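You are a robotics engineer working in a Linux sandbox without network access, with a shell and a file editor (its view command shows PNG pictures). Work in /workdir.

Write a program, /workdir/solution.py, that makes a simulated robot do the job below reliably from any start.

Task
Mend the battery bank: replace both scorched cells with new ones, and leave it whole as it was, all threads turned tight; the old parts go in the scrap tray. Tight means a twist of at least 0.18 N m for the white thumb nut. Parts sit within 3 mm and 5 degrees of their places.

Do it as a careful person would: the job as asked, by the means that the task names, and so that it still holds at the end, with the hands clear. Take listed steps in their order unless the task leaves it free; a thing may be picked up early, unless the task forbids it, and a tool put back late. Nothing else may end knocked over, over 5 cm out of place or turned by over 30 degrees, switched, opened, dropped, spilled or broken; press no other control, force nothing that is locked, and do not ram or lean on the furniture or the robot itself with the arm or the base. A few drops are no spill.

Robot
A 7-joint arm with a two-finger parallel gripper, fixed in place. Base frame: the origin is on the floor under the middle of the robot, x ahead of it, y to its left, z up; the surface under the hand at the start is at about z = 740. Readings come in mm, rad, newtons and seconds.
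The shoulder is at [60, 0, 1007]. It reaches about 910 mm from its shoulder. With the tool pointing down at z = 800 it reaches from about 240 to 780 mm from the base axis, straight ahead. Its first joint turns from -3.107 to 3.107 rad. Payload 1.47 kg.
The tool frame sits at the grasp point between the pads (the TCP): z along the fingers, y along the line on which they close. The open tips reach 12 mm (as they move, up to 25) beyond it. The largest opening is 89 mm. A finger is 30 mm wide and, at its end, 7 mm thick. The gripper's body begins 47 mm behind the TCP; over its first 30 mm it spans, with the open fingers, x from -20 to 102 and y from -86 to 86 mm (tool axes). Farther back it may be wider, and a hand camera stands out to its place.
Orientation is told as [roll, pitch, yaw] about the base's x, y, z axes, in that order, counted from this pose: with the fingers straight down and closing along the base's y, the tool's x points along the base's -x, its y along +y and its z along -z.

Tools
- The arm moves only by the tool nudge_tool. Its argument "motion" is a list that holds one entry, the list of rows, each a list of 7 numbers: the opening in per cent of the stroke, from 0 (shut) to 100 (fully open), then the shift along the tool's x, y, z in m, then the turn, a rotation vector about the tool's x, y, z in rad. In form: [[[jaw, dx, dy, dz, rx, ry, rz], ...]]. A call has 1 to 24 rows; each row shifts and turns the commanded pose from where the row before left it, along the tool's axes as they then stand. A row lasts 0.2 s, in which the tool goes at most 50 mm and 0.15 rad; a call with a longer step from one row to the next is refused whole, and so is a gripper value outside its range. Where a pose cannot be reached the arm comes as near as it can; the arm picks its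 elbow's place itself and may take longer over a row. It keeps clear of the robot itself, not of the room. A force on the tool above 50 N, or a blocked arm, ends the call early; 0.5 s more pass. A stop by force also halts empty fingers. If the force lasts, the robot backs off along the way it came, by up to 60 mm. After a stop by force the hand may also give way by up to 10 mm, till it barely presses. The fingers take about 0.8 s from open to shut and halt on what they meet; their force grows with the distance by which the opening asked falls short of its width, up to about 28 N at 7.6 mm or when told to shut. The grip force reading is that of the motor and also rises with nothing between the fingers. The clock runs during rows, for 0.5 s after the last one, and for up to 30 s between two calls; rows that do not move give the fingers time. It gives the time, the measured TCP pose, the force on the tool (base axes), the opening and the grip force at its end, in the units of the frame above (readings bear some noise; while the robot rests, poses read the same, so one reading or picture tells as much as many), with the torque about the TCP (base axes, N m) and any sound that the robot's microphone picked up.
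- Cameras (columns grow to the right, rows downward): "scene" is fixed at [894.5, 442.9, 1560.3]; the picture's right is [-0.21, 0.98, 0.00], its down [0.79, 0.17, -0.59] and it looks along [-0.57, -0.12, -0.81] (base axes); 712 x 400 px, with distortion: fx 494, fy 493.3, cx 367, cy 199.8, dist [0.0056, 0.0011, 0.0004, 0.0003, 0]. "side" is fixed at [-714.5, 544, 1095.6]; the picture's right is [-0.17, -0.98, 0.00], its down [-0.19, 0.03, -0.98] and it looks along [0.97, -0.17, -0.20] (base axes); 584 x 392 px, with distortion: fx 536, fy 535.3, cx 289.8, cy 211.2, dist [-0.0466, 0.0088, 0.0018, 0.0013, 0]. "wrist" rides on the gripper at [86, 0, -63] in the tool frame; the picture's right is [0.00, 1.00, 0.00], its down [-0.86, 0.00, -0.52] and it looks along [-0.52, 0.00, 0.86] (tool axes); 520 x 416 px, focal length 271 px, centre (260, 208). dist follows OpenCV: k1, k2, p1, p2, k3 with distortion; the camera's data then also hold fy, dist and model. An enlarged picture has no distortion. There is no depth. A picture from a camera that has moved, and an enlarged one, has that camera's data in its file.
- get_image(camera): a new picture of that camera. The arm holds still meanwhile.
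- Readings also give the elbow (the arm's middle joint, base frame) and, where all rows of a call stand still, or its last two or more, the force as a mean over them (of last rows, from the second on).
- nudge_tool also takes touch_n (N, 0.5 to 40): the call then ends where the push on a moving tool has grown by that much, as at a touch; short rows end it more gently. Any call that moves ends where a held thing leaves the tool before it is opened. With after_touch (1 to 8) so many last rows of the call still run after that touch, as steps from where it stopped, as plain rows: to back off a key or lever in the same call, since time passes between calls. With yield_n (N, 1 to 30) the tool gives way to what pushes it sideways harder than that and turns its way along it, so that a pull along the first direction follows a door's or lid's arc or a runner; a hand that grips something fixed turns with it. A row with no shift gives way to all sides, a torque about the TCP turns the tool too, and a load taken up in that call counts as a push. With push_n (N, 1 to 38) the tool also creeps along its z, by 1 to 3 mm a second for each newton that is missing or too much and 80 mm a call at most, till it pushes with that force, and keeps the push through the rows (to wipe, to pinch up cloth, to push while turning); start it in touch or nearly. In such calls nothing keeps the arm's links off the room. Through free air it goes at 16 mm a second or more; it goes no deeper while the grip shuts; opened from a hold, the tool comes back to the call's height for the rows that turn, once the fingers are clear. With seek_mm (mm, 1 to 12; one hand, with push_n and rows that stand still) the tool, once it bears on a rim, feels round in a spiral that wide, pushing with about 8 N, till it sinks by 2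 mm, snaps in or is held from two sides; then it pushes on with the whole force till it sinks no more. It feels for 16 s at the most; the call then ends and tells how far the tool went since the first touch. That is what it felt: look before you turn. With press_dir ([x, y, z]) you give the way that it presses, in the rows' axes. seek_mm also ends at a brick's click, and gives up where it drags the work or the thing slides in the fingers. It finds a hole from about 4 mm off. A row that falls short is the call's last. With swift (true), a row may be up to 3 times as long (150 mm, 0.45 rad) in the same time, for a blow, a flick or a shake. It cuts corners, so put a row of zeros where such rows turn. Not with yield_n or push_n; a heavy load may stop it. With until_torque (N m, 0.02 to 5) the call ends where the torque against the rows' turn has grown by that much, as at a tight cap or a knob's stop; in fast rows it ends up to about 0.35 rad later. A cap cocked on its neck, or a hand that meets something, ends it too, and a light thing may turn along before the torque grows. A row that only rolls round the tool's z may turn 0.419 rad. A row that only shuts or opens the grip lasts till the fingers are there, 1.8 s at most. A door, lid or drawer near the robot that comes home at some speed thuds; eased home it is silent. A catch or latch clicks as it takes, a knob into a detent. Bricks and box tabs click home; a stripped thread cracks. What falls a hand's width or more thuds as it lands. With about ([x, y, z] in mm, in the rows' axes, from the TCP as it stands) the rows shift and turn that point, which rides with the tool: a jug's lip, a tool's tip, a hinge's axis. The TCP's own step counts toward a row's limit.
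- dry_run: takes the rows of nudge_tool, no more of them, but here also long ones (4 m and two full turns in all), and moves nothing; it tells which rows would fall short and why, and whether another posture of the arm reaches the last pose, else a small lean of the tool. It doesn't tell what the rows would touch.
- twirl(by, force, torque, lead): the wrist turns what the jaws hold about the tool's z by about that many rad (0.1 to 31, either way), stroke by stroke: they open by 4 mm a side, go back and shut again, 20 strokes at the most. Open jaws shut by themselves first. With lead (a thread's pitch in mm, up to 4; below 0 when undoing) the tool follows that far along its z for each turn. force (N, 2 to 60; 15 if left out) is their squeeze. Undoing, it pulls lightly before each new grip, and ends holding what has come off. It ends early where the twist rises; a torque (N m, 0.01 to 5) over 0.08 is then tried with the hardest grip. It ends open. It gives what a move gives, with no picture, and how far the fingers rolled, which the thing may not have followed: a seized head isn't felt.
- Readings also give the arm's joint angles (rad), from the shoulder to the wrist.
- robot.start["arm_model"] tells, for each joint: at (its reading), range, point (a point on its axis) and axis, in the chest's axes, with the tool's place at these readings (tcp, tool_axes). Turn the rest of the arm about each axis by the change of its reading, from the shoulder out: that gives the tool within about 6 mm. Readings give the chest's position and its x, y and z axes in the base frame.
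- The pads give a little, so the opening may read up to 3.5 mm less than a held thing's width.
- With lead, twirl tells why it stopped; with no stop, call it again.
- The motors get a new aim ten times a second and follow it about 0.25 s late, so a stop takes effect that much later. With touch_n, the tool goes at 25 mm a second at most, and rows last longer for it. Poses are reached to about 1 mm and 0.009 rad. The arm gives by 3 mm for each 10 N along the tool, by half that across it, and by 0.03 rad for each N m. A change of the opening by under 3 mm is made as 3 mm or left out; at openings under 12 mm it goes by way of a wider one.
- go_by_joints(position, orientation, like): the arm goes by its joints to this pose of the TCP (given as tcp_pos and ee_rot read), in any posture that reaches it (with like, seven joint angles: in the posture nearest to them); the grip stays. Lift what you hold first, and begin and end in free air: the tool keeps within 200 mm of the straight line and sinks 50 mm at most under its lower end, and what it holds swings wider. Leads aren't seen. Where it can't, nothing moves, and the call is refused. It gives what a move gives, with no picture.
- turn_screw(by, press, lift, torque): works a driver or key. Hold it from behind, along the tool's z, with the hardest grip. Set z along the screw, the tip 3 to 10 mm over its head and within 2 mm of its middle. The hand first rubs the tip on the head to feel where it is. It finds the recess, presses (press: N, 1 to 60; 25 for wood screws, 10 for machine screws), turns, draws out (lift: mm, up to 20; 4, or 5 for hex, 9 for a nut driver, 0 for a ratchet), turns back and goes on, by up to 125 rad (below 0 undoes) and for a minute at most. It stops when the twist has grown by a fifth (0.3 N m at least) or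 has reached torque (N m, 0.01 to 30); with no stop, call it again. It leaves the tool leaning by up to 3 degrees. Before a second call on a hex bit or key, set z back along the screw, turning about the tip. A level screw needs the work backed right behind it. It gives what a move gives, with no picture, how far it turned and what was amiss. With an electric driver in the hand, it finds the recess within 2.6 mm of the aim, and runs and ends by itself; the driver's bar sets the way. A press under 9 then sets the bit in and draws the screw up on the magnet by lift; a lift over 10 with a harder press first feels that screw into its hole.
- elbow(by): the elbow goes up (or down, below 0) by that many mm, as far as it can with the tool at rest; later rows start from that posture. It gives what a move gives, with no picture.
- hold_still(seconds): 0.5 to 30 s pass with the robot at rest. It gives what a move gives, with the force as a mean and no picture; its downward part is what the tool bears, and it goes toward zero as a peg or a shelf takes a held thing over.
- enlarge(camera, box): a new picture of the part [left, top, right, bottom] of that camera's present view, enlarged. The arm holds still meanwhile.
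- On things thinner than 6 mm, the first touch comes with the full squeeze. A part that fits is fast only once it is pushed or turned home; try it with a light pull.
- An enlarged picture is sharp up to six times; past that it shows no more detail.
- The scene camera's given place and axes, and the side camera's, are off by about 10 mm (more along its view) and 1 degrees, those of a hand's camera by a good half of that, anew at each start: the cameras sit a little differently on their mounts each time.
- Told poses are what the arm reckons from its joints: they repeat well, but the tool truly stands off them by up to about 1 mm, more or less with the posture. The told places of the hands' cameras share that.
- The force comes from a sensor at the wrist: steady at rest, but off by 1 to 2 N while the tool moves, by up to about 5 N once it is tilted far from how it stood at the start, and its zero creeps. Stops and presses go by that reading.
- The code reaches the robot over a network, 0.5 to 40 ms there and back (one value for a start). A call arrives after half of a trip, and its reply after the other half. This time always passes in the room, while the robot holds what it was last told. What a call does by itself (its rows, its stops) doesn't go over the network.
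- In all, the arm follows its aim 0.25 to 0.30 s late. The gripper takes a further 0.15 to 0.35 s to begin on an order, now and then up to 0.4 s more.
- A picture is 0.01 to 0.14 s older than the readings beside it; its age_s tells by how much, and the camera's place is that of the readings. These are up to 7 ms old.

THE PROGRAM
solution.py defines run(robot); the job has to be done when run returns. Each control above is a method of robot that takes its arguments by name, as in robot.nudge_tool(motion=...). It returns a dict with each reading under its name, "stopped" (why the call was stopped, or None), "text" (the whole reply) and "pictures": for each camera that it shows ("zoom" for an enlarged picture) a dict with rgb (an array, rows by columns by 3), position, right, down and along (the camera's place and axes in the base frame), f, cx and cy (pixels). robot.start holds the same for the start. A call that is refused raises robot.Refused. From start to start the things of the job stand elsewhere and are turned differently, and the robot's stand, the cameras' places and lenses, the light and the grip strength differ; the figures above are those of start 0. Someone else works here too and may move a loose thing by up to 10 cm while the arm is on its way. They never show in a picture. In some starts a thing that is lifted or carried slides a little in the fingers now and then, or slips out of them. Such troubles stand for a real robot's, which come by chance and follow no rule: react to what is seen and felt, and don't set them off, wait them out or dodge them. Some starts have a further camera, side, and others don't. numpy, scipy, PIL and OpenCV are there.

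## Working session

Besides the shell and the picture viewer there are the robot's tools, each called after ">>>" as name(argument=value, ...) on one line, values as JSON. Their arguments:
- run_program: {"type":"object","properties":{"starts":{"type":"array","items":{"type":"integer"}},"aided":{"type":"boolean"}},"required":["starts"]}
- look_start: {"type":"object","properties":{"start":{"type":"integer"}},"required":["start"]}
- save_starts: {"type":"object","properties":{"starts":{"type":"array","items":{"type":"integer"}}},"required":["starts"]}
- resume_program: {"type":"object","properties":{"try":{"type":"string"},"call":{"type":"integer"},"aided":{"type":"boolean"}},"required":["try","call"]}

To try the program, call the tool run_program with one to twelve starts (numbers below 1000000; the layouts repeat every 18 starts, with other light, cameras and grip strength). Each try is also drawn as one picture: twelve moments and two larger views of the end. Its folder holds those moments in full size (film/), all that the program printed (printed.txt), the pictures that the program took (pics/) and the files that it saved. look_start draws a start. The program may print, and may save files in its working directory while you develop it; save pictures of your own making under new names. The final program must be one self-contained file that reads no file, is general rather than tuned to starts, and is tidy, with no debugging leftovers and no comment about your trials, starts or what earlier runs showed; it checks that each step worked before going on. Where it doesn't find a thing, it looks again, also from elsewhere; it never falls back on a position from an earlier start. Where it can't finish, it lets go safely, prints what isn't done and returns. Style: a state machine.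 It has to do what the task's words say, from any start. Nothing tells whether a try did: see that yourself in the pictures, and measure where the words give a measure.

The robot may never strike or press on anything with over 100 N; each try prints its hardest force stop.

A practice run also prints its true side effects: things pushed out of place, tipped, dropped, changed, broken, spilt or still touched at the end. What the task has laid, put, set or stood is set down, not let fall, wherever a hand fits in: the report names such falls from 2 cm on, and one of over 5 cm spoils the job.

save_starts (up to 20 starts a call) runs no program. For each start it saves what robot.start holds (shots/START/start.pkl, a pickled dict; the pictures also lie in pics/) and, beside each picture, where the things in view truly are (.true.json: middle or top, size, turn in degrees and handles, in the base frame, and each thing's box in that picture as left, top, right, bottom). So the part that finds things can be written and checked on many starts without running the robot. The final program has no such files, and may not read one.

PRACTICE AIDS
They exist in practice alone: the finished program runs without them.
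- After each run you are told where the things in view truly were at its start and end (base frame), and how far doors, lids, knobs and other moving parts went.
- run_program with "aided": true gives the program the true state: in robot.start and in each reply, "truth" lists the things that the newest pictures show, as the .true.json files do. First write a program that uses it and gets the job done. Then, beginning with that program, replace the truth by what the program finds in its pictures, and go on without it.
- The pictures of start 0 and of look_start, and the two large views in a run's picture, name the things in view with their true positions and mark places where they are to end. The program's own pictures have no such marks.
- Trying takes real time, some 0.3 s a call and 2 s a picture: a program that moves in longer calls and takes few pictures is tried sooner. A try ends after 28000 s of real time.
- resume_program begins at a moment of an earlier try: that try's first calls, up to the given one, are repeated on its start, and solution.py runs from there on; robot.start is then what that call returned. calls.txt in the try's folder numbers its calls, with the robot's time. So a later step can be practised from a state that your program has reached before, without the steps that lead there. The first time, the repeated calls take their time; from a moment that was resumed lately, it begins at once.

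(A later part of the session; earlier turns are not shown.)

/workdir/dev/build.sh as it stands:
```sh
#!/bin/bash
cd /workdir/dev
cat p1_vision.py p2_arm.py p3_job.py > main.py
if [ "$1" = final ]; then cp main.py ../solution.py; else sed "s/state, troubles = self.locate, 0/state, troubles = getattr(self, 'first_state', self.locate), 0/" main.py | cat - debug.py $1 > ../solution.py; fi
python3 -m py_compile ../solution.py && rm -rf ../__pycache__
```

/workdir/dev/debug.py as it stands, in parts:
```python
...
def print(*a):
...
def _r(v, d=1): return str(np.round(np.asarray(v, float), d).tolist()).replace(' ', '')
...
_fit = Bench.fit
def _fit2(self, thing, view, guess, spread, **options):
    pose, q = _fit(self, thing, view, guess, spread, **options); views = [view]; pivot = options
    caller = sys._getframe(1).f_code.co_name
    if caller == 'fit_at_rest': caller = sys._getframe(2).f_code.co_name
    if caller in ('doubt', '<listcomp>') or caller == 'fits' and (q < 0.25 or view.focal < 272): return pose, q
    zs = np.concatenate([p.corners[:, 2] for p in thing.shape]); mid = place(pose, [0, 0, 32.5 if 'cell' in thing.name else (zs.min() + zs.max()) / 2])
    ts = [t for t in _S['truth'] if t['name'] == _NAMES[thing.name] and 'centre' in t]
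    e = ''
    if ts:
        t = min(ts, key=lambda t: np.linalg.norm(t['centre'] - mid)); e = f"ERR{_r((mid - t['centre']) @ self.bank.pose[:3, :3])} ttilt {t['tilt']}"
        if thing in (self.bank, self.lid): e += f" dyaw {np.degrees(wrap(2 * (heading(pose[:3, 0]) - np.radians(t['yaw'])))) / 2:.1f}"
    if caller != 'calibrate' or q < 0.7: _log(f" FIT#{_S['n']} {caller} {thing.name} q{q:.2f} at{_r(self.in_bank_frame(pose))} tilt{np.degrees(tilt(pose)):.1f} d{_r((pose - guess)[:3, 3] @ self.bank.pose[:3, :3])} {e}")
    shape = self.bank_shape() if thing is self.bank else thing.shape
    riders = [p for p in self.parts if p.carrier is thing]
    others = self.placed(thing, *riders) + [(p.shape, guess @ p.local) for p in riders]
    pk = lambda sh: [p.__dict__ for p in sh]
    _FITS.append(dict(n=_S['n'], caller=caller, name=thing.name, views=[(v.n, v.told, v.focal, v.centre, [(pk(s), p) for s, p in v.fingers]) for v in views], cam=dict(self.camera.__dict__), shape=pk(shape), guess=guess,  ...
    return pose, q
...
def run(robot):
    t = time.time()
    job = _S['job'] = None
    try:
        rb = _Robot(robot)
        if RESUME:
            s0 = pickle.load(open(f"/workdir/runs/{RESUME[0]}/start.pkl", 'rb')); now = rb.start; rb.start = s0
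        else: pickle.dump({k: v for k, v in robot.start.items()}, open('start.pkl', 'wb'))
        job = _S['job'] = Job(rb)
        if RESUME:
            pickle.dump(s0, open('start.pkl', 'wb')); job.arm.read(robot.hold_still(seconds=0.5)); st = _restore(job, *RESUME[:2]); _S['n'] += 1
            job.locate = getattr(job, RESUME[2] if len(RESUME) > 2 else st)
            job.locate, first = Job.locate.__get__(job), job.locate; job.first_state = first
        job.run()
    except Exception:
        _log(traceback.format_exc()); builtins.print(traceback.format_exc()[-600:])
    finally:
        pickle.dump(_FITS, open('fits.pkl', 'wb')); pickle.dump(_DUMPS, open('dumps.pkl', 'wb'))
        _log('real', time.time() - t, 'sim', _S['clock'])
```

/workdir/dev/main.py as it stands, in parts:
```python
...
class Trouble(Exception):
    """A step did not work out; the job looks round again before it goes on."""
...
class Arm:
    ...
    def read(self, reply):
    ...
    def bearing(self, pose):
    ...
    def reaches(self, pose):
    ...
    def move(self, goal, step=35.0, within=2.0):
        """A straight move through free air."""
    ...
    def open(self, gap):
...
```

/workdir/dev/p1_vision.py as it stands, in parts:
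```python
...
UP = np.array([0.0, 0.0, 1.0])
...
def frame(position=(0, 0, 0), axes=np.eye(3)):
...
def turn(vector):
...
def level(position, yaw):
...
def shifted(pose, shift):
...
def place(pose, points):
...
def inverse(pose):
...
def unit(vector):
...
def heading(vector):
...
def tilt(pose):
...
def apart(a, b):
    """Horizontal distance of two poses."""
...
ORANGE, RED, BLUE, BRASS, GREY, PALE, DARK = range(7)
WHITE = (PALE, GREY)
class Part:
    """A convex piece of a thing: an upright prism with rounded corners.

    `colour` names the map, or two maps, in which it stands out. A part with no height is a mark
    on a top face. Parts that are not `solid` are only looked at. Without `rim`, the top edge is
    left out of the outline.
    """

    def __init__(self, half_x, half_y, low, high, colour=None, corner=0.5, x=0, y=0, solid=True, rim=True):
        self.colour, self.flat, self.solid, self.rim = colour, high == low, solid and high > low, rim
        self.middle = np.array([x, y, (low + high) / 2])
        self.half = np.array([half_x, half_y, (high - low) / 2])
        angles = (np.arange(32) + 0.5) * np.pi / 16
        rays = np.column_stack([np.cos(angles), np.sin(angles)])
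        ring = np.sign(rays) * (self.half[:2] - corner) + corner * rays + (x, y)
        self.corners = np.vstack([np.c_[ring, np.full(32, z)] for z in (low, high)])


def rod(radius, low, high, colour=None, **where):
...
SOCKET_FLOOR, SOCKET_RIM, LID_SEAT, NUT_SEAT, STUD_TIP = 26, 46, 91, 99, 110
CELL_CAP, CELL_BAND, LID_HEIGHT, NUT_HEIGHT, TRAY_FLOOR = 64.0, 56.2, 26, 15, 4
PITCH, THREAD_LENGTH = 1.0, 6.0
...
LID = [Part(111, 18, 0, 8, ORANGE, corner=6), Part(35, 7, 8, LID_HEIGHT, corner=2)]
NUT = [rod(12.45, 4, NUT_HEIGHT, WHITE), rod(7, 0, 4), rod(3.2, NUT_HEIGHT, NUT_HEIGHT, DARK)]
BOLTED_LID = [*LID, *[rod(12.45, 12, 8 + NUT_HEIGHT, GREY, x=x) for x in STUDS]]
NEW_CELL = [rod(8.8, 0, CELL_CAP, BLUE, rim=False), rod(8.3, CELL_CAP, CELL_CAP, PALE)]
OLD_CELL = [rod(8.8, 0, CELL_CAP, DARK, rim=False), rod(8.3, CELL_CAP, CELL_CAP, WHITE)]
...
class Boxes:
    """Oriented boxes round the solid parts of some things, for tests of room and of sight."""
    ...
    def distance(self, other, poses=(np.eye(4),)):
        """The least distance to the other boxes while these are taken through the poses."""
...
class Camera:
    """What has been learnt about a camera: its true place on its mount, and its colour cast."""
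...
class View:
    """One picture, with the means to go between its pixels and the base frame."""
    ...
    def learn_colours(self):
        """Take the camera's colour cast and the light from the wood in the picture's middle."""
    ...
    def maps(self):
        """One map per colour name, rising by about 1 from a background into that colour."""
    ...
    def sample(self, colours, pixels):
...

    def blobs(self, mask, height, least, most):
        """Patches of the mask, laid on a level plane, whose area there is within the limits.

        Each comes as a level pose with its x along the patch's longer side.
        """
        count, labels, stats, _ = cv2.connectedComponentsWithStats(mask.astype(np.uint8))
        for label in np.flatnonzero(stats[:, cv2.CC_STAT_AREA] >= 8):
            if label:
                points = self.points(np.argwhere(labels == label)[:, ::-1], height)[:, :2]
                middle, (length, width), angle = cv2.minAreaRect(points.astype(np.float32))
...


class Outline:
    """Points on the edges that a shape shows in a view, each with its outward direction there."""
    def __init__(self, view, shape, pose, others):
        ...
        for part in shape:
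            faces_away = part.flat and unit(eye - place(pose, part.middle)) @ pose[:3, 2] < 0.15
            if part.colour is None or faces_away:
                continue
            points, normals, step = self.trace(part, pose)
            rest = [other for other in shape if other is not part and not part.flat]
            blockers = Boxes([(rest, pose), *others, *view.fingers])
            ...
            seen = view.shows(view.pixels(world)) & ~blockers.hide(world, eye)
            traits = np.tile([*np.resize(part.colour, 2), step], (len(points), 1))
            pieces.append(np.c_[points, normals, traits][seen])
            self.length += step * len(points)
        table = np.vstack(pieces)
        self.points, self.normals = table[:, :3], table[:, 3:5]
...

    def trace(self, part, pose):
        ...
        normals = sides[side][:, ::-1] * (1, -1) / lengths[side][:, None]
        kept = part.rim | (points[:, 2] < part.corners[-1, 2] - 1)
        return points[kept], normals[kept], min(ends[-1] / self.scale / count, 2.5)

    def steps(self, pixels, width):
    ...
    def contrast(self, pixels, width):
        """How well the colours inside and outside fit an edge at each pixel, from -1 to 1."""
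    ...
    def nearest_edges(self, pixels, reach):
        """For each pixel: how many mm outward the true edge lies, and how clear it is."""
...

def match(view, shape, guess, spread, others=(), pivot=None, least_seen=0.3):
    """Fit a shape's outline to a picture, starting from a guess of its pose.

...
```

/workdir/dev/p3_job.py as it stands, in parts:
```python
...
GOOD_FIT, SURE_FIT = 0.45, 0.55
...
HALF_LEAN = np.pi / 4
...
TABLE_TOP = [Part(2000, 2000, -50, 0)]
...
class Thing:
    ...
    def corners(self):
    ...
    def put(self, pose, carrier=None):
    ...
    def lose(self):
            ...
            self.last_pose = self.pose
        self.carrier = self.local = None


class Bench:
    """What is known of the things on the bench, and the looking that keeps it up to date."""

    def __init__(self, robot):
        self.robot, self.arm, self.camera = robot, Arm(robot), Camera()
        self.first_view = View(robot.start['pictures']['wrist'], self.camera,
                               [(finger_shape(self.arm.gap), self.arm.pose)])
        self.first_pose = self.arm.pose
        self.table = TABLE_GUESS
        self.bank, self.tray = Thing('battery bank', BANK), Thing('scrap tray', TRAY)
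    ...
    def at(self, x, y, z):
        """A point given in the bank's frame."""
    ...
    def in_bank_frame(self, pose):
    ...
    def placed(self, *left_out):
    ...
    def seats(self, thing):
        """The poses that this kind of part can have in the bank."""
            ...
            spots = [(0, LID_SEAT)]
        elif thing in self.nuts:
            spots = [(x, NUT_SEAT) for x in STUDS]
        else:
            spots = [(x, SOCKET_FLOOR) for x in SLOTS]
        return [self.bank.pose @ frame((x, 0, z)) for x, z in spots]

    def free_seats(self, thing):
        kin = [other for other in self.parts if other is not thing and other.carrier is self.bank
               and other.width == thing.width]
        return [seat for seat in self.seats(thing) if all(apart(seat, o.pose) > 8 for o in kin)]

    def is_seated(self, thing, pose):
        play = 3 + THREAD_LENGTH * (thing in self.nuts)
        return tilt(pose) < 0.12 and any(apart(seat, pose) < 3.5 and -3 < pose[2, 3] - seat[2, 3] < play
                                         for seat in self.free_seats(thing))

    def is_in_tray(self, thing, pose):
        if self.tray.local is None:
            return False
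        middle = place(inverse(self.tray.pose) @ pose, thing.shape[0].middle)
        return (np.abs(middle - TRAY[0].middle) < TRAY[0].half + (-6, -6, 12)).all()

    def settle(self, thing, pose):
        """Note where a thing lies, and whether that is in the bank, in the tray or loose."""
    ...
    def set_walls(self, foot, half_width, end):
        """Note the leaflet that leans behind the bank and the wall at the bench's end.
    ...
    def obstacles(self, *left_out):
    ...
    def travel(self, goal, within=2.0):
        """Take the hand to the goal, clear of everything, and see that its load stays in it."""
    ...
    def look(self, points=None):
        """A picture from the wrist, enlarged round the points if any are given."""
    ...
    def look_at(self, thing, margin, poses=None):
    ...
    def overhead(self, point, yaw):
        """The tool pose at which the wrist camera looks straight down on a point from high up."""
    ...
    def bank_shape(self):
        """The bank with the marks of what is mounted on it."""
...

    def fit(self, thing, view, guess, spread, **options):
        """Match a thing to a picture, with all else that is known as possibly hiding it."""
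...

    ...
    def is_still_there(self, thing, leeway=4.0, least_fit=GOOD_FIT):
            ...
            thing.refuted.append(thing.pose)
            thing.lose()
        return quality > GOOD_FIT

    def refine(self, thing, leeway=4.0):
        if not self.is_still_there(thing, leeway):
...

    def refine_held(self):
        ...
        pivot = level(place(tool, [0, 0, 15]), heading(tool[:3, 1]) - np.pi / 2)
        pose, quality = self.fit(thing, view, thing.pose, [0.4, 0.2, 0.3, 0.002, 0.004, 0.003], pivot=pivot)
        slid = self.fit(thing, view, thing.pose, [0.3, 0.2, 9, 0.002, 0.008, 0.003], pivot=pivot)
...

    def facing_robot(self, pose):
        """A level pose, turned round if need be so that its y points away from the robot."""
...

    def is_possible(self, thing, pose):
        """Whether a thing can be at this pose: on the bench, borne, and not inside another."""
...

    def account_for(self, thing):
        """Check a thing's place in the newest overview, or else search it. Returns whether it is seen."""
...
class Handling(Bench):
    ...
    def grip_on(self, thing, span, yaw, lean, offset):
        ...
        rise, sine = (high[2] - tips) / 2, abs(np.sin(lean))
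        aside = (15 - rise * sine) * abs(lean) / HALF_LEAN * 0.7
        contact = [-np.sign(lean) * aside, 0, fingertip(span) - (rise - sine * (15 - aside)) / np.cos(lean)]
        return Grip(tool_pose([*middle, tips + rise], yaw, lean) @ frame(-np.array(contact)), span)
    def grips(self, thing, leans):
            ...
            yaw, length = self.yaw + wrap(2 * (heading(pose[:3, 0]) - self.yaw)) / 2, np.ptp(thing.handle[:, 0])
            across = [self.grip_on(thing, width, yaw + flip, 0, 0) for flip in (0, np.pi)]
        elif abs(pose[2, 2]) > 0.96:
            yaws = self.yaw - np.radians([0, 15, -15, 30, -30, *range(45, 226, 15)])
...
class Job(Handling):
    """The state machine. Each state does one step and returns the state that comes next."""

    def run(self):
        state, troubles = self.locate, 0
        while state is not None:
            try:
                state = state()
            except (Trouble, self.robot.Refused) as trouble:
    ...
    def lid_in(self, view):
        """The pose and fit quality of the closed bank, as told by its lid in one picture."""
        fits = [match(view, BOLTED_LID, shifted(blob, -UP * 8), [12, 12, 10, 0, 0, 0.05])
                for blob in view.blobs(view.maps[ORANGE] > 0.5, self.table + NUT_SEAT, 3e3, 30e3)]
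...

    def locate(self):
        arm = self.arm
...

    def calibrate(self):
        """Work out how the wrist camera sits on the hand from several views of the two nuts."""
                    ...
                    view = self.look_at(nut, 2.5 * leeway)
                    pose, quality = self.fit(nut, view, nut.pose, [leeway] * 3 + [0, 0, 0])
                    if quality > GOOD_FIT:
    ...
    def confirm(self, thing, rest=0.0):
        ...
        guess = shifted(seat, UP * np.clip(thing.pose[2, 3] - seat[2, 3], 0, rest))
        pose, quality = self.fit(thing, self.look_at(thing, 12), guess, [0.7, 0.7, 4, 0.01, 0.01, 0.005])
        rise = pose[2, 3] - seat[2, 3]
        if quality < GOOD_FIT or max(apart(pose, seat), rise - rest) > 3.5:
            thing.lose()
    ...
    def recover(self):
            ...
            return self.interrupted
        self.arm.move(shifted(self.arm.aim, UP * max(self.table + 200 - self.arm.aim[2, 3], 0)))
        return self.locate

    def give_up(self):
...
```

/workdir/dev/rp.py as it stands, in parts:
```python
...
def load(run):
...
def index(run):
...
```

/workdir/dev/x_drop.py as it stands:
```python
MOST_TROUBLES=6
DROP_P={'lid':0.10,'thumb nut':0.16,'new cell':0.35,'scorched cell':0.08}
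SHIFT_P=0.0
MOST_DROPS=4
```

View /tmp/m.png

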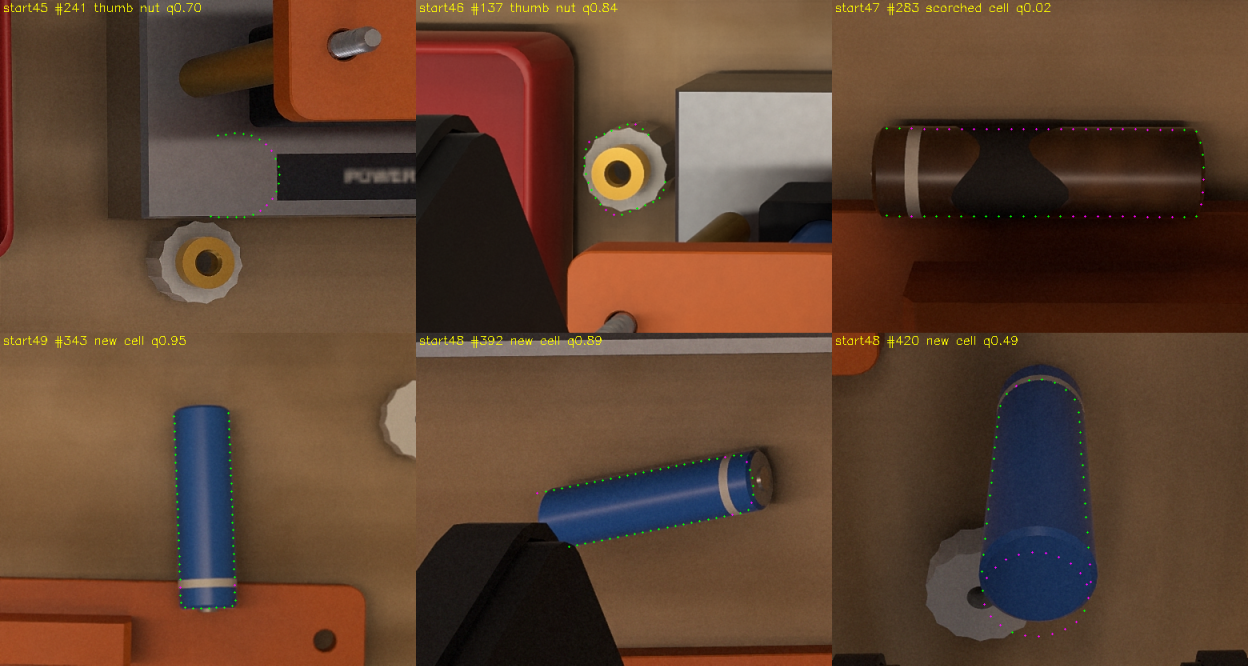

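```bash
cd /workdir/dev; for f in p1_vision p2_arm p3_job; do cp $f.py $f.024; done; python3 - <<'EOF'
def rep(a,b,n=1):
    global s
    assert s.count(a)==n,(s.count(a),a)
    s=s.replace(a,b)
s=open('p1_vision.py').read()
rep("""    `colour` names the map, or two maps, in which it stands out. A part with no height is a mark
    on a top face. Parts that are not `solid` are only looked at. Without `rim`, the top edge is
    left out of the outline.
""","""    `colour` names the map, or two maps, in which it stands out. A part with no height is a mark
    on a top face or, at height 0, on the underside. Parts that are not `solid` are only looked
    at. The top face of a `capped` part has another colour, so it is left out of the outline.
""")
rep("solid=True, rim=True):","solid=True, capped=False):")
rep("self.colour, self.flat, self.solid, self.rim = colour, high == low, solid and high > low, rim","self.colour, self.flat, self.solid, self.capped = colour, high == low, solid and high > low, capped")
rep("rim=False","capped=True",2)
rep("NUT = [rod(12.45, 4, NUT_HEIGHT, WHITE), rod(7, 0, 4), rod(3.2, NUT_HEIGHT, NUT_HEIGHT, DARK)]",
    "NUT = [rod(12.45, 4, NUT_HEIGHT, WHITE), rod(7, 0, 4, BRASS), *[rod(3.2, z, z, DARK) for z in (0, NUT_HEIGHT)]]")
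rep("""            faces_away = part.flat and unit(eye - place(pose, part.middle)) @ pose[:3, 2] < 0.15
            if part.colour is None or faces_away:
                continue
            points, normals, step = self.trace(part, pose)
""","""            top = part.corners[-1, 2]
            facing = unit(eye - place(pose, [*part.middle[:2], top])) @ pose[:3, 2] * (1 if top else -1) > 0.15
            if part.colour is None or part.flat and not facing:
                continue
            points, normals, step = self.trace(part, pose)
""")
rep("""            traits = np.tile(""","""            if part.capped and facing:
                seen &= points[:, 2] < top - 1
            traits = np.tile(""")
rep("""        kept = part.rim | (points[:, 2] < part.corners[-1, 2] - 1)
        return points[kept], normals[kept], min(ends[-1] / self.scale / count, 2.5)
""","""        return points, normals, min(ends[-1] / self.scale / count, 2.5)
""")
rep("""            self.length += step * len(points)
""","""            self.length += step * len(points) * (part is shape[0] or seen.any())
""")
a=s.index("def match(view"); 
s=s[:a]+'''def match(views, shape, guess, spread, others=(), pivot=None, least_seen=0.3):
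    """Fit a shape's outline to some pictures, starting from a guess of its pose.

    `spread` tells how far the guess may be off: three shifts along and three turns about the
    axes of `pivot` (by default the base's axes at the thing's middle). `others` are placed
    shapes that may hide it. Returns the pose and the fit's quality, from 0 to 1, which drops
    where less than the share `least_seen` of the outline is in sight.
    """
    pivot = frame(place(guess, shape[0].middle)) if pivot is None else pivot
    spread, relative = np.asarray(spread, float), inverse(pivot) @ guess

    def poses(changes):
        moves = np.tile(np.eye(4), (len(changes), 1, 1))
        moves[:, :3, :3], moves[:, :3, 3] = turn(changes[:, 3:] * spread[3:]), changes[:, :3] * spread[:3]
        return pivot @ moves @ relative

    def outlines_at(change):
        return [Outline(view, shape, poses(change[None])[0], others) for view in views]

    def pixels(outline, changes):
        moved = poses(changes)
        return outline.view.pixels(outline.points @ moved[:, :3, :3].swapaxes(1, 2) + moved[:, None, :3, 3])

    def qualities(outlines, changes, width, least_share):
        found = sum(outline.contrast(pixels(outline, changes), width) @ outline.weights for outline in outlines)
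        return found / max(sum(outline.weights.sum() for outline in outlines),
                           least_share * sum(outline.length for outline in outlines))

    change, random = np.zeros(6), np.random.default_rng(0)
    for count, scatter, width in ((1200, 1.0, 2.2), (400, 0.3, 1.5)):
        trials = change + np.vstack([np.zeros(6), random.normal(0, scatter, (count, 6))]) * (spread > 0)
        outlines = outlines_at(change)
        if sum(len(outline.points) for outline in outlines) < 8:
            return guess, 0.0
        change = trials[np.argmax(qualities(outlines, trials, width, 0) - 0.01 * (trials ** 2).sum(1))]
    for reach in (2.5, 1.8, 1.2, 0.9, 0.9):
        stiffness, pull = np.eye(6), -change
        for outline in outlines_at(change):
            spots = pixels(outline, change + np.vstack([np.zeros(6), 0.01 * np.eye(6)]))
            slopes = ((spots[1:] - spots[0]) * outline.normals).sum(-1) / (0.01 * outline.scale)
            errors, clarity = outline.nearest_edges(spots[0], reach)
            noise = max(0.4 * reach, 0.7 / outline.scale)
            weights = outline.weights / 8 * clarity ** 2 / (noise ** 2 + errors ** 2)
            stiffness, pull = stiffness + (slopes * weights) @ slopes.T, pull + slopes @ (weights * errors)
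        change = change + np.linalg.solve(stiffness, pull)
    return poses(change[None])[0], max(qualities(outlines_at(change), change[None], 0.9, least_seen)[0], 0.0)


def end_mark(view, shape, pose):
    """From -0.4 to 0.1: whether what tells a nut's or a cell's two ends apart shows where it should."""
    toward = unit(place(inverse(pose), view.pose[:3, 3]) - shape[0].middle)

    def colour_at(colour, radius, height):
        angles = heading(toward) + np.linspace(-0.7, 0.7, 9)
        fan = np.column_stack([radius * np.cos(angles), radius * np.sin(angles), np.full(9, height)])
        return np.median(view.sample(colour, view.pixels(place(pose, fan))))

    if shape is NUT and toward[2] > 0.3:
        sign = 1 - colour_at(BRASS, 5.5, NUT_HEIGHT)
    elif shape is NUT:
        sign = colour_at(BRASS, *((5, 0) if toward[2] < -0.5 else (7, 2)))
    elif shape not in (NEW_CELL, OLD_CELL):
        return 0.0
    elif toward[2] > 0.85:
        sign = (colour_at(DARK, 8.8, CELL_BAND / 2) - colour_at(DARK, 5, CELL_CAP)) / 1.5
    elif toward[2] < -0.85:
        sign = colour_at(shape[0].colour, 5, 0)
    elif shape is OLD_CELL and min(colour_at(GREY, 8.8, height) for height in (6, 14, 22)) > 0.5:
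        sign = 0.0
    else:
        darkness = np.array([colour_at(DARK, 8.8, CELL_BAND + off) for off in np.arange(-7, 7.1, 0.5)])
        sign = (np.minimum(darkness[:-12], darkness[12:]) - darkness[6:-6]).max()
    return 0.5 * np.clip(sign, 0, 1) - 0.4
'''
rep('''    def blobs(self, mask, height, least, most):''','''    def cover(self, placed_shapes):
        """The mask of the pixels that these things take up."""
        mask = np.zeros(self.rgb.shape[:2], np.uint8)
        for shape, pose in placed_shapes:
            for part in shape:
                hull = cv2.convexHull(np.round(self.pixels(place(pose, part.corners))).astype(np.int32))
                cv2.fillConvexPoly(mask, hull, 1)
        return cv2.dilate(mask, np.ones((3, 3))) > 0

    def blobs(self, mask, height, least, most):''')
open('p1_vision.py','w').write(s)

s=open('p3_job.py').read()
a=s.index("    def fit(self, thing, view"); b=s.index("    def refine(self")
s=s[:a]+'''    def fit(self, thing, views, guess, spread, **options):
        """Match a thing to pictures, with all else that is known as possibly hiding it."""
        shape = self.bank_shape() if thing is self.bank else thing.shape
        riders = [part for part in self.parts if part.carrier is thing]
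        others = self.placed(thing, *riders) + [(part.shape, guess @ part.local) for part in riders]
        return match(views, shape, guess, spread, others, **options)

    def fit_at_rest(self, thing, views, guess, leeway, least_seen=0.65):
        """Match a thing that may be shifted by about `leeway` along what bears it."""
        turning = leeway * (0.007 if thing.is_big else 0.03 * (abs(guess[2, 2]) < 0.95))
        return self.fit(thing, views, guess, [leeway, leeway, 0, 0, 0, turning], least_seen=least_seen)

    def fit_freely(self, thing, views, guess):
        """Match a part that may lean on something."""
        turning = [0.3, 0.04, 0.02] if thing.is_big else [0.2, 0.2, 0]
        return self.fit(thing, views, guess, [3, 3, 3, *turning], pivot=guess @ frame(thing.shape[0].middle),
                        least_seen=0.55)

    def share_seen(self, thing, view, pose):
        outline = Outline(view, thing.shape, pose, self.placed(thing))
        return outline.weights.sum() / outline.length

    def is_still_there(self, thing, leeway=4.0, least_fit=GOOD_FIT):
        """Look closely at a thing and put its noted place right. A part that is gone is lost.

        A part that has been lost and then found again at this very place is just hard to see.
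        """
        view = self.look_at(thing, 2.5 * leeway)
        pose, quality = self.fit_at_rest(thing, [view], thing.pose, leeway, 0.3)
        if thing in self.spares:
            quality += end_mark(view, thing.shape, pose)
        if quality > GOOD_FIT:
            thing.put(pose, thing.carrier)
        elif thing.times_lost_at(thing.pose) == 1:
            return True
        elif quality <= least_fit and thing in self.parts:
            thing.refute()
        return quality > GOOD_FIT

'''+s[b:]
rep("self.fit(thing, view, thing.pose, [","self.fit(thing, [view], thing.pose, [",3)
rep("self.fit(nut, view, nut.pose","self.fit(nut, [view], nut.pose")
rep("match(view, BOLTED_LID","match([view], BOLTED_LID")
rep("""        pose, quality = self.fit(thing, self.look_at(thing, 12), guess, [0.7, 0.7, 4, 0.01, 0.01, 0.005])
        rise = pose[2, 3] - seat[2, 3]
        if quality < GOOD_FIT or""","""        view = self.look_at(thing, 12)
        pose, quality = self.fit(thing, [view], guess, [0.7, 0.7, 4, 0.01, 0.01, 0.005])
        rise = pose[2, 3] - seat[2, 3]
        if quality + end_mark(view, thing.shape, pose) < SURE_FIT or""")
rep("""        self.carrier = self.local = None


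class Bench""","""        self.carrier = self.local = None

    def refute(self):
        \"\"\"Note that the thing has turned out not to be at its noted place.\"\"\"
        self.refuted.append(self.pose)
        self.lose()

    def times_lost_at(self, pose):
        return sum(apart(pose, old) < 8 and pose[:3, 2] @ old[:3, 2] > 0.8 for old in self.refuted)


class Bench""")
rep("""            thing.lose()
            raise Trouble(f'the fingers missed""","""            thing.refute()
            raise Trouble(f'the fingers missed""")
rep("        aside = (15 - rise * sine) * abs(lean) / HALF_LEAN * 0.7\n","        aside = (15 - rise * sine) * abs(lean) / HALF_LEAN\n")
rep("""for flip in (0, np.pi)]
        elif abs""","""for flip in (0, np.pi) if abs(pose[2, 1]) < 0.12]
        elif abs""")
a=s.index("        if thing in self.nuts:\n            mask, areas"); b=s.index("    def facing_robot")
s=s[:a]+'''        if thing in self.nuts:
            masks = [(maps[PALE] > 0.7) & (maps[GREY] > 0.5), maps[BRASS] > 0.5]
            areas, yaws = (70, 1300), np.arange(8) * np.pi / 4
        else:
            masks = [maps[BLUE] > 0.5 if thing.shape is NEW_CELL else (maps[DARK] > 1.2) & (maps[RED] < 0.7)]
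            areas, yaws = (150, 3500), (0, np.pi)
        unknown = ~view.cover(self.placed(thing))
        masks += [mask & unknown for mask in masks]
        blobs = list({blob.tobytes(): blob for mask in masks for blob in view.blobs(mask, table + 10, *areas)}.values())
        postures = [turn(UP * yaw) @ turn([0, tip, 0])
                    for yaw, tip in [(0, 0), (0, np.pi), *((yaw, np.pi / 2) for yaw in yaws)]]
        return [guess for blob in blobs for posture in postures
                for guess in self.along_sight(thing, view, blob @ frame(axes=posture) @ frame(-thing.shape[0].middle))]

    def along_sight(self, thing, view, pose):
        """The poses that look like this one in a view, one for each height that may bear the thing."""
        middle = place(pose, thing.shape[0].middle)
        rise = middle[2] - place(pose, thing.hull)[:, 2].min()
        return [shifted(pose, view.points(view.pixels(middle), self.table + floor + rise) - middle)
                for floor in (0, TRAY_FLOOR, 12, 20, SOCKET_FLOOR, NUT_SEAT)]

'''+s[b:]
a=s.index("    def is_possible"); b=s.index("    def account_for")
s=s[:a]+'''    def is_possible(self, thing, pose, play):
        """Whether a thing can be within `play` of this pose: on the bench, borne, and inside no other."""
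        x, y, _ = self.in_bank_frame(pose)
        if abs(x) > 500 or not -200 < y < 300:
            return False
        if thing not in self.parts:
            return True
        middle = frame(place(pose, thing.shape[0].middle))
        if any(apart(seat, middle) < 3.5 and abs(middle[2, 3] - seat[2, 3] - thing.shape[0].middle[2]) < 14
               for seat in self.free_seats(thing)):
            return True
        solids = [*self.placed(thing), (TABLE_TOP, self.bank.pose), *self.walls]
        gap = Boxes([(thing.shape, pose)]).distance(Boxes(solids))
        sole = Boxes([(thing.shape, shifted(pose, -UP * play))], grown=-3.0)
        return gap > -play - 2 and sole.distance(self.obstacles(thing)) < 3

    def rank(self, thing, views, fits, play):
        """The possible ones of some fits, the best first, each as its score and its pose."""
        scored = [(quality + np.mean([end_mark(view, thing.shape, pose) for view in views] or [0])
                   - 0.1 * thing.times_lost_at(pose), pose)
                  for pose, quality in fits if quality > 0.22 and self.is_possible(thing, pose, play)]
        return sorted(scored, key=lambda pair: -pair[0])

    def examine(self, thing, guesses):
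        """Judge some guesses at one spot in close pictures. Returns the thing's pose there, or None.

        A part is seen from three sides, which tells how high it lies and whether it leans.
        """
        views = [self.look_at(thing, 22, guesses)]
        ranked = self.rank(thing, views, [self.fit_at_rest(thing, views, guess, 3) for guess in guesses], 8)
        if thing in self.parts and ranked and ranked[0][0] > 0.35:
            guesses = [pose for score, pose in ranked[:8] if score > ranked[0][0] - 0.3]
            station, middle = self.arm.aim, place(guesses[0], thing.shape[0].middle)
            for side in (-100, 100):
                self.travel(self.overhead(middle + side * self.bank.pose[:3, 0], self.yaw))
                views.append(self.look_at(thing, 22, guesses))
            self.travel(station)
            leaning = [self.fit_freely(thing, views, guess) for guess in guesses]
            ranked = self.rank(thing, views, [*(self.fit_at_rest(thing, views, guess, 2, 0.55) for guess in guesses),
                                              *((pose, quality - 0.08) for pose, quality in leaning)], 3)
        return ranked[0][1] if ranked and ranked[0][0] > SURE_FIT else None

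    def find(self, thing):
        """Look for a thing in the newest overview and examine whatever looks a little like it."""
        overview = self.overviews[-1]
        guesses = self.guesses(thing, overview) + ([] if thing.last_pose is None else [thing.last_pose])
        if thing in self.parts:
            guesses += [shifted(seat, UP * THREAD_LENGTH / 2 * (thing in self.nuts)) for seat in self.free_seats(thing)]
        fits = [self.fit_at_rest(thing, [overview], guess, 7) for guess in guesses if self.is_possible(thing, guess, 12)]
        likely = [pose for _, pose in self.rank(thing, [], fits, 8)]
        for _ in range(6):
            if not likely:
                break
            pixels = overview.pixels(np.array([place(pose, thing.shape[0].middle) for pose in likely]))
            near = np.linalg.norm(pixels - pixels[0], axis=1) < (20 if thing in self.parts and thing not in self.nuts
                                                                 else 10)
            pose = self.examine(thing, [pose for pose, yes in zip(likely, near) if yes])
            if pose is not None:
                self.settle(thing, pose)
                return True
            likely = [pose for pose, yes in zip(likely, near) if not yes]
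        return False

'''+s[b:]
a=s.index("    def locate(self)"); b=s.index("    def calibrate(self)")
s=s[:a]+'''    def plan_search(self):
        """List where to look for the bank: where the first pictures show it, then all about."""
        arm, scene = self.arm, View(self.robot.start['pictures']['scene'], Camera())
        hints = sorted(map(self.lid_in, (scene, self.first_view)), key=lambda hint: -hint[1])
        self.stations = [pose for pose, quality in hints if quality > GOOD_FIT and apart(pose, frame(arm.shoulder)) < 900]
        self.stations += [level(arm.shoulder, arm.bearing(self.first_pose) + side - np.pi / 2) @ frame((0, reach, 0))
                          for reach in (560, 680) for side in (0, -0.45, 0.45)]
        return self.locate

    def locate(self):
        """Look down from the next station. What may be the bank is looked at again from right above."""
        if not self.stations:
            raise Trouble('the battery bank was not found')
        station = self.stations.pop(0)
        for _ in range(3):
            lookout = self.overhead(station[:3, 3], heading(station[:3, 0]))
            if not self.arm.reaches(lookout):
                break
            self.arm.move(lookout)
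            view = self.look()
            view.learn_colours()
            pose, quality = self.lid_in(view)
            if quality > SURE_FIT and apart(pose, station) < 60:
                self.bank.put(pose)
                self.set_walls(frame((0, 100, 0)), 900, 400)
                for kind in ([self.lid], self.nuts, self.scorched + self.sound):
                    for thing, seat in zip(kind, self.seats(kind[0])):
                        thing.put(seat, self.bank)
                return self.calibrate
            if quality < GOOD_FIT:
                break
            station = pose
        return self.locate

'''+s[b:]
rep("state, troubles = self.locate, 0","state, troubles = self.plan_search, 0")
rep("""        self.arm.move(shifted(self.arm.aim, UP * max(self.table + 200 - self.arm.aim[2, 3], 0)))
        return self.locate
""","""        self.arm.move(shifted(self.arm.aim, UP * max(self.table + 200 - self.arm.aim[2, 3], 0)))
        return self.locate if self.stations and self.interrupted == self.locate else self.plan_search
""")
rep("""returns the state that comes next.\"\"\"

""","""returns the state that comes next.\"\"\"

    def __init__(self, robot):
        super().__init__(robot)
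        self.stations, self.interrupted = [], None

""")
open('p3_job.py','w').write(s)

s=open('debug.py').read()
rep("def _fit2(self, thing, view, guess, spread, **options):\n    pose, q = _fit(self, thing, view, guess, spread, **options); views = [view]; pivot = options",
    "def _fit2(self, thing, views, guess, spread, **options):\n    pose, q = _fit(self, thing, views, guess, spread, **options); view = views[0]; pivot = options")
rep("""    if caller == 'fit_at_rest': caller = sys._getframe(2).f_code.co_name
    if caller in ('doubt', '<listcomp>') or caller == 'fits' and (q < 0.25 or view.focal < 272): return pose, q
""","""    k = 1
    while caller in ('fit_at_rest', 'fit_freely', '<listcomp>', '<genexpr>'): k += 1; caller = sys._getframe(k).f_code.co_name
    if caller == 'find' or caller == 'examine' and q < 0.25: return pose, q
    if caller == 'examine': caller += str(len(views)) + 'F' * (spread[2] > 0)
    mark = np.mean([end_mark(v, thing.shape, pose) for v in views])
""")
rep("""d{_r((pose - guess)[:3, 3] @ self.bank.pose[:3, :3])} {e}")""","""d{_r((pose - guess)[:3, 3] @ self.bank.pose[:3, :3])} {e} m{mark:.2f}")""")
rep("            job.locate = getattr(job, RESUME[2] if len(RESUME) > 2 else st)\n            job.locate, first = Job.locate.__get__(job), job.locate; job.first_state = first\n",
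    "            job.first_state = getattr(job, RESUME[2] if len(RESUME) > 2 else st)\n")
open('debug.py','w').write(s)
s=open('build.sh').read()
s=s.replace("self.locate","self.plan_search")
open('build.sh','w').write(s)
EOF
./build.sh x_drop.py; cat > t15.py <<'EOF'
# replay of single-picture fits with the present shapes and marks
exec(open('/workdir/dev/rp.py').read().split("if __name__")[0])
import collections
from multiprocessing import Pool
SH={'thumb nut':NUT,'new cell':NEW_CELL,'scorched cell':OLD_CELL}
def fix(sh):
    for p in sh:
        if not hasattr(p,'capped'): p.capped=not p.rim
    return sh
def one(f):
    v=views(f)[-1]; sh=SH[f['name']]; pose,q=match([v],sh,f['guess'],f['spread'],f['others'],**f['pivot'])
    mid=place(pose,[0,0,32.5 if 'cell' in f['name'] else 7.5]); t=min(f['truth'],key=lambda t:np.linalg.norm(mid-t['centre']))
    return q,end_mark(v,sh,pose),np.linalg.norm((mid-t['centre'])[:2]),abs(t['tilt']-np.degrees(tilt(pose))),t['tilt']
F=[f for run in sys.argv[1:] for f in load(run) if f['name'] in SH and f['truth'] and f['caller'] in('is_still_there','confirm','refine_held')]
with Pool(2) as p: R=p.map(one,F)
acc=collections.defaultdict(list)
for f,r in zip(F,R):
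    if r[2]<6 and (f['caller']!='refine_held' or f['spread'][2]<1): acc[f['name'],f['caller'],r[3]<20,int(round(r[4]/90))].append((f['q'],*r[:3],f['run'][9:]+'#%d'%f['n']))
for k in sorted(acc):
    a=np.array([x[:4] for x in acc[k]],float); w=min(acc[k],key=lambda x:x[1]+x[2])
    print(*k,len(a),'old %.2f %.2f new %.2f %.2f mark %.2f %.2f err %.1f'%(*np.percentile(a[:,0],[0,50]),*np.percentile(a[:,1],[0,50]),*np.percentile(a[:,2],[0,50]),np.median(a[:,3])),w[4])
EOF
python3 t15.py 024_start{44,46,48,51} 023_start{39,40,42} 022_start{19,21,25}
```

```text
new cell confirm False 2 1 old 0.20 0.20 new 0.20 0.20 mark -0.40 -0.40 err 0.9 48#442
new cell confirm True 0 19 old 0.76 0.91 new 0.76 0.91 mark -0.40 -0.29 err 0.7 44#440
new cell is_still_there False 2 1 old 0.49 0.49 new 0.49 0.49 mark -0.40 -0.40 err 4.7 48#420
new cell is_still_there True 0 69 old 0.52 0.73 new 0.52 0.73 mark -0.40 0.10 err 1.1 39#290
new cell is_still_there True 1 10 old 0.94 0.96 new 0.84 0.95 mark -0.37 0.10 err 1.2 46#335
new cell refine_held False 2 3 old 0.27 0.28 new 0.27 0.28 mark -0.38 -0.35 err 4.2 48#436
new cell refine_held True 0 48 old 0.02 0.56 new 0.02 0.56 mark -0.40 0.10 err 0.8 19#310
new cell refine_held True 1 10 old 0.39 0.51 new 0.34 0.55 mark -0.38 0.10 err 0.8 48#409
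scorched cell is_still_there False 1 17 old 0.15 0.38 new 0.15 0.37 mark -0.40 0.10 err 4.8 40#308
scorched cell is_still_there True 0 70 old 0.32 0.77 new 0.32 0.77 mark -0.40 0.10 err 1.3 25#504
scorched cell is_still_there True 1 4 old 0.75 0.77 new 0.68 0.76 mark 0.10 0.10 err 1.3 44#661
scorched cell refine_held True 0 19 old 0.37 0.55 new 0.37 0.55 mark 0.10 0.10 err 0.6 40#302
thumb nut confirm True 0 73 old 0.98 1.00 new 0.98 1.00 mark 0.10 0.10 err 1.1 48#688
thumb nut is_still_there False 2 5 old 0.56 0.68 new 0.34 0.35 mark -0.36 -0.35 err 1.7 46#353
thumb nut is_still_there True 0 67 old 0.88 0.97 new 0.88 0.97 mark 0.10 0.10 err 1.1 40#562
thumb nut refine_held True 0 63 old 0.59 0.83 new 0.59 0.83 mark 0.10 0.10 err 0.7 40#569
```

```bash
cd /workdir/dev; ls; wc -l p1_vision.py p2_arm.py p3_job.py; cat build.sh; ls runs 2>/dev/null | tail -3; ls ../runs | tail -20
```

```text
base.py
build.sh
debug.py
lay.py
layouts.pkl
main.py
mont.py
p1_vision.021
p1_vision.023
p1_vision.024
p1_vision.py
p2_arm.021
p2_arm.023
p2_arm.024
p2_arm.py
p3_job.021
p3_job.023
p3_job.024
p3_job.py
plan.py
qs.py
replay.py
rp.py
sum.py
sum.sh
t1.py
t10.py
t11.py
t12.py
t13.py
t14.py
t15.py
t2.py
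t3.py
t4.py
t5.py
t6.py
t7.py
t8.py
t9.py
vt.py
x_drop.py
x_res.py
x_roll.py
x_stop.py
  431 p1_vision.py
  146 p2_arm.py
 1097 p3_job.py
 1674 total
#!/bin/bash
cd /workdir/dev
cat p1_vision.py p2_arm.py p3_job.py > main.py
if [ "$1" = final ]; then cp main.py ../solution.py; else sed "s/state, troubles = self.plan_search, 0/state, troubles = getattr(self, 'first_state', self.plan_search), 0/" main.py | cat - debug.py $1 > ../solution.py; fi
python3 -m py_compile ../solution.py && rm -rf ../__pycache__
022_start31
022_start32
022_start33
022_start35
023_start36
023_start37
023_start38
023_start39
023_start40
023_start41
023_start42
023_start43
024_start44
024_start45
024_start46
024_start47
024_start48
024_start49
024_start50
024_start51
```

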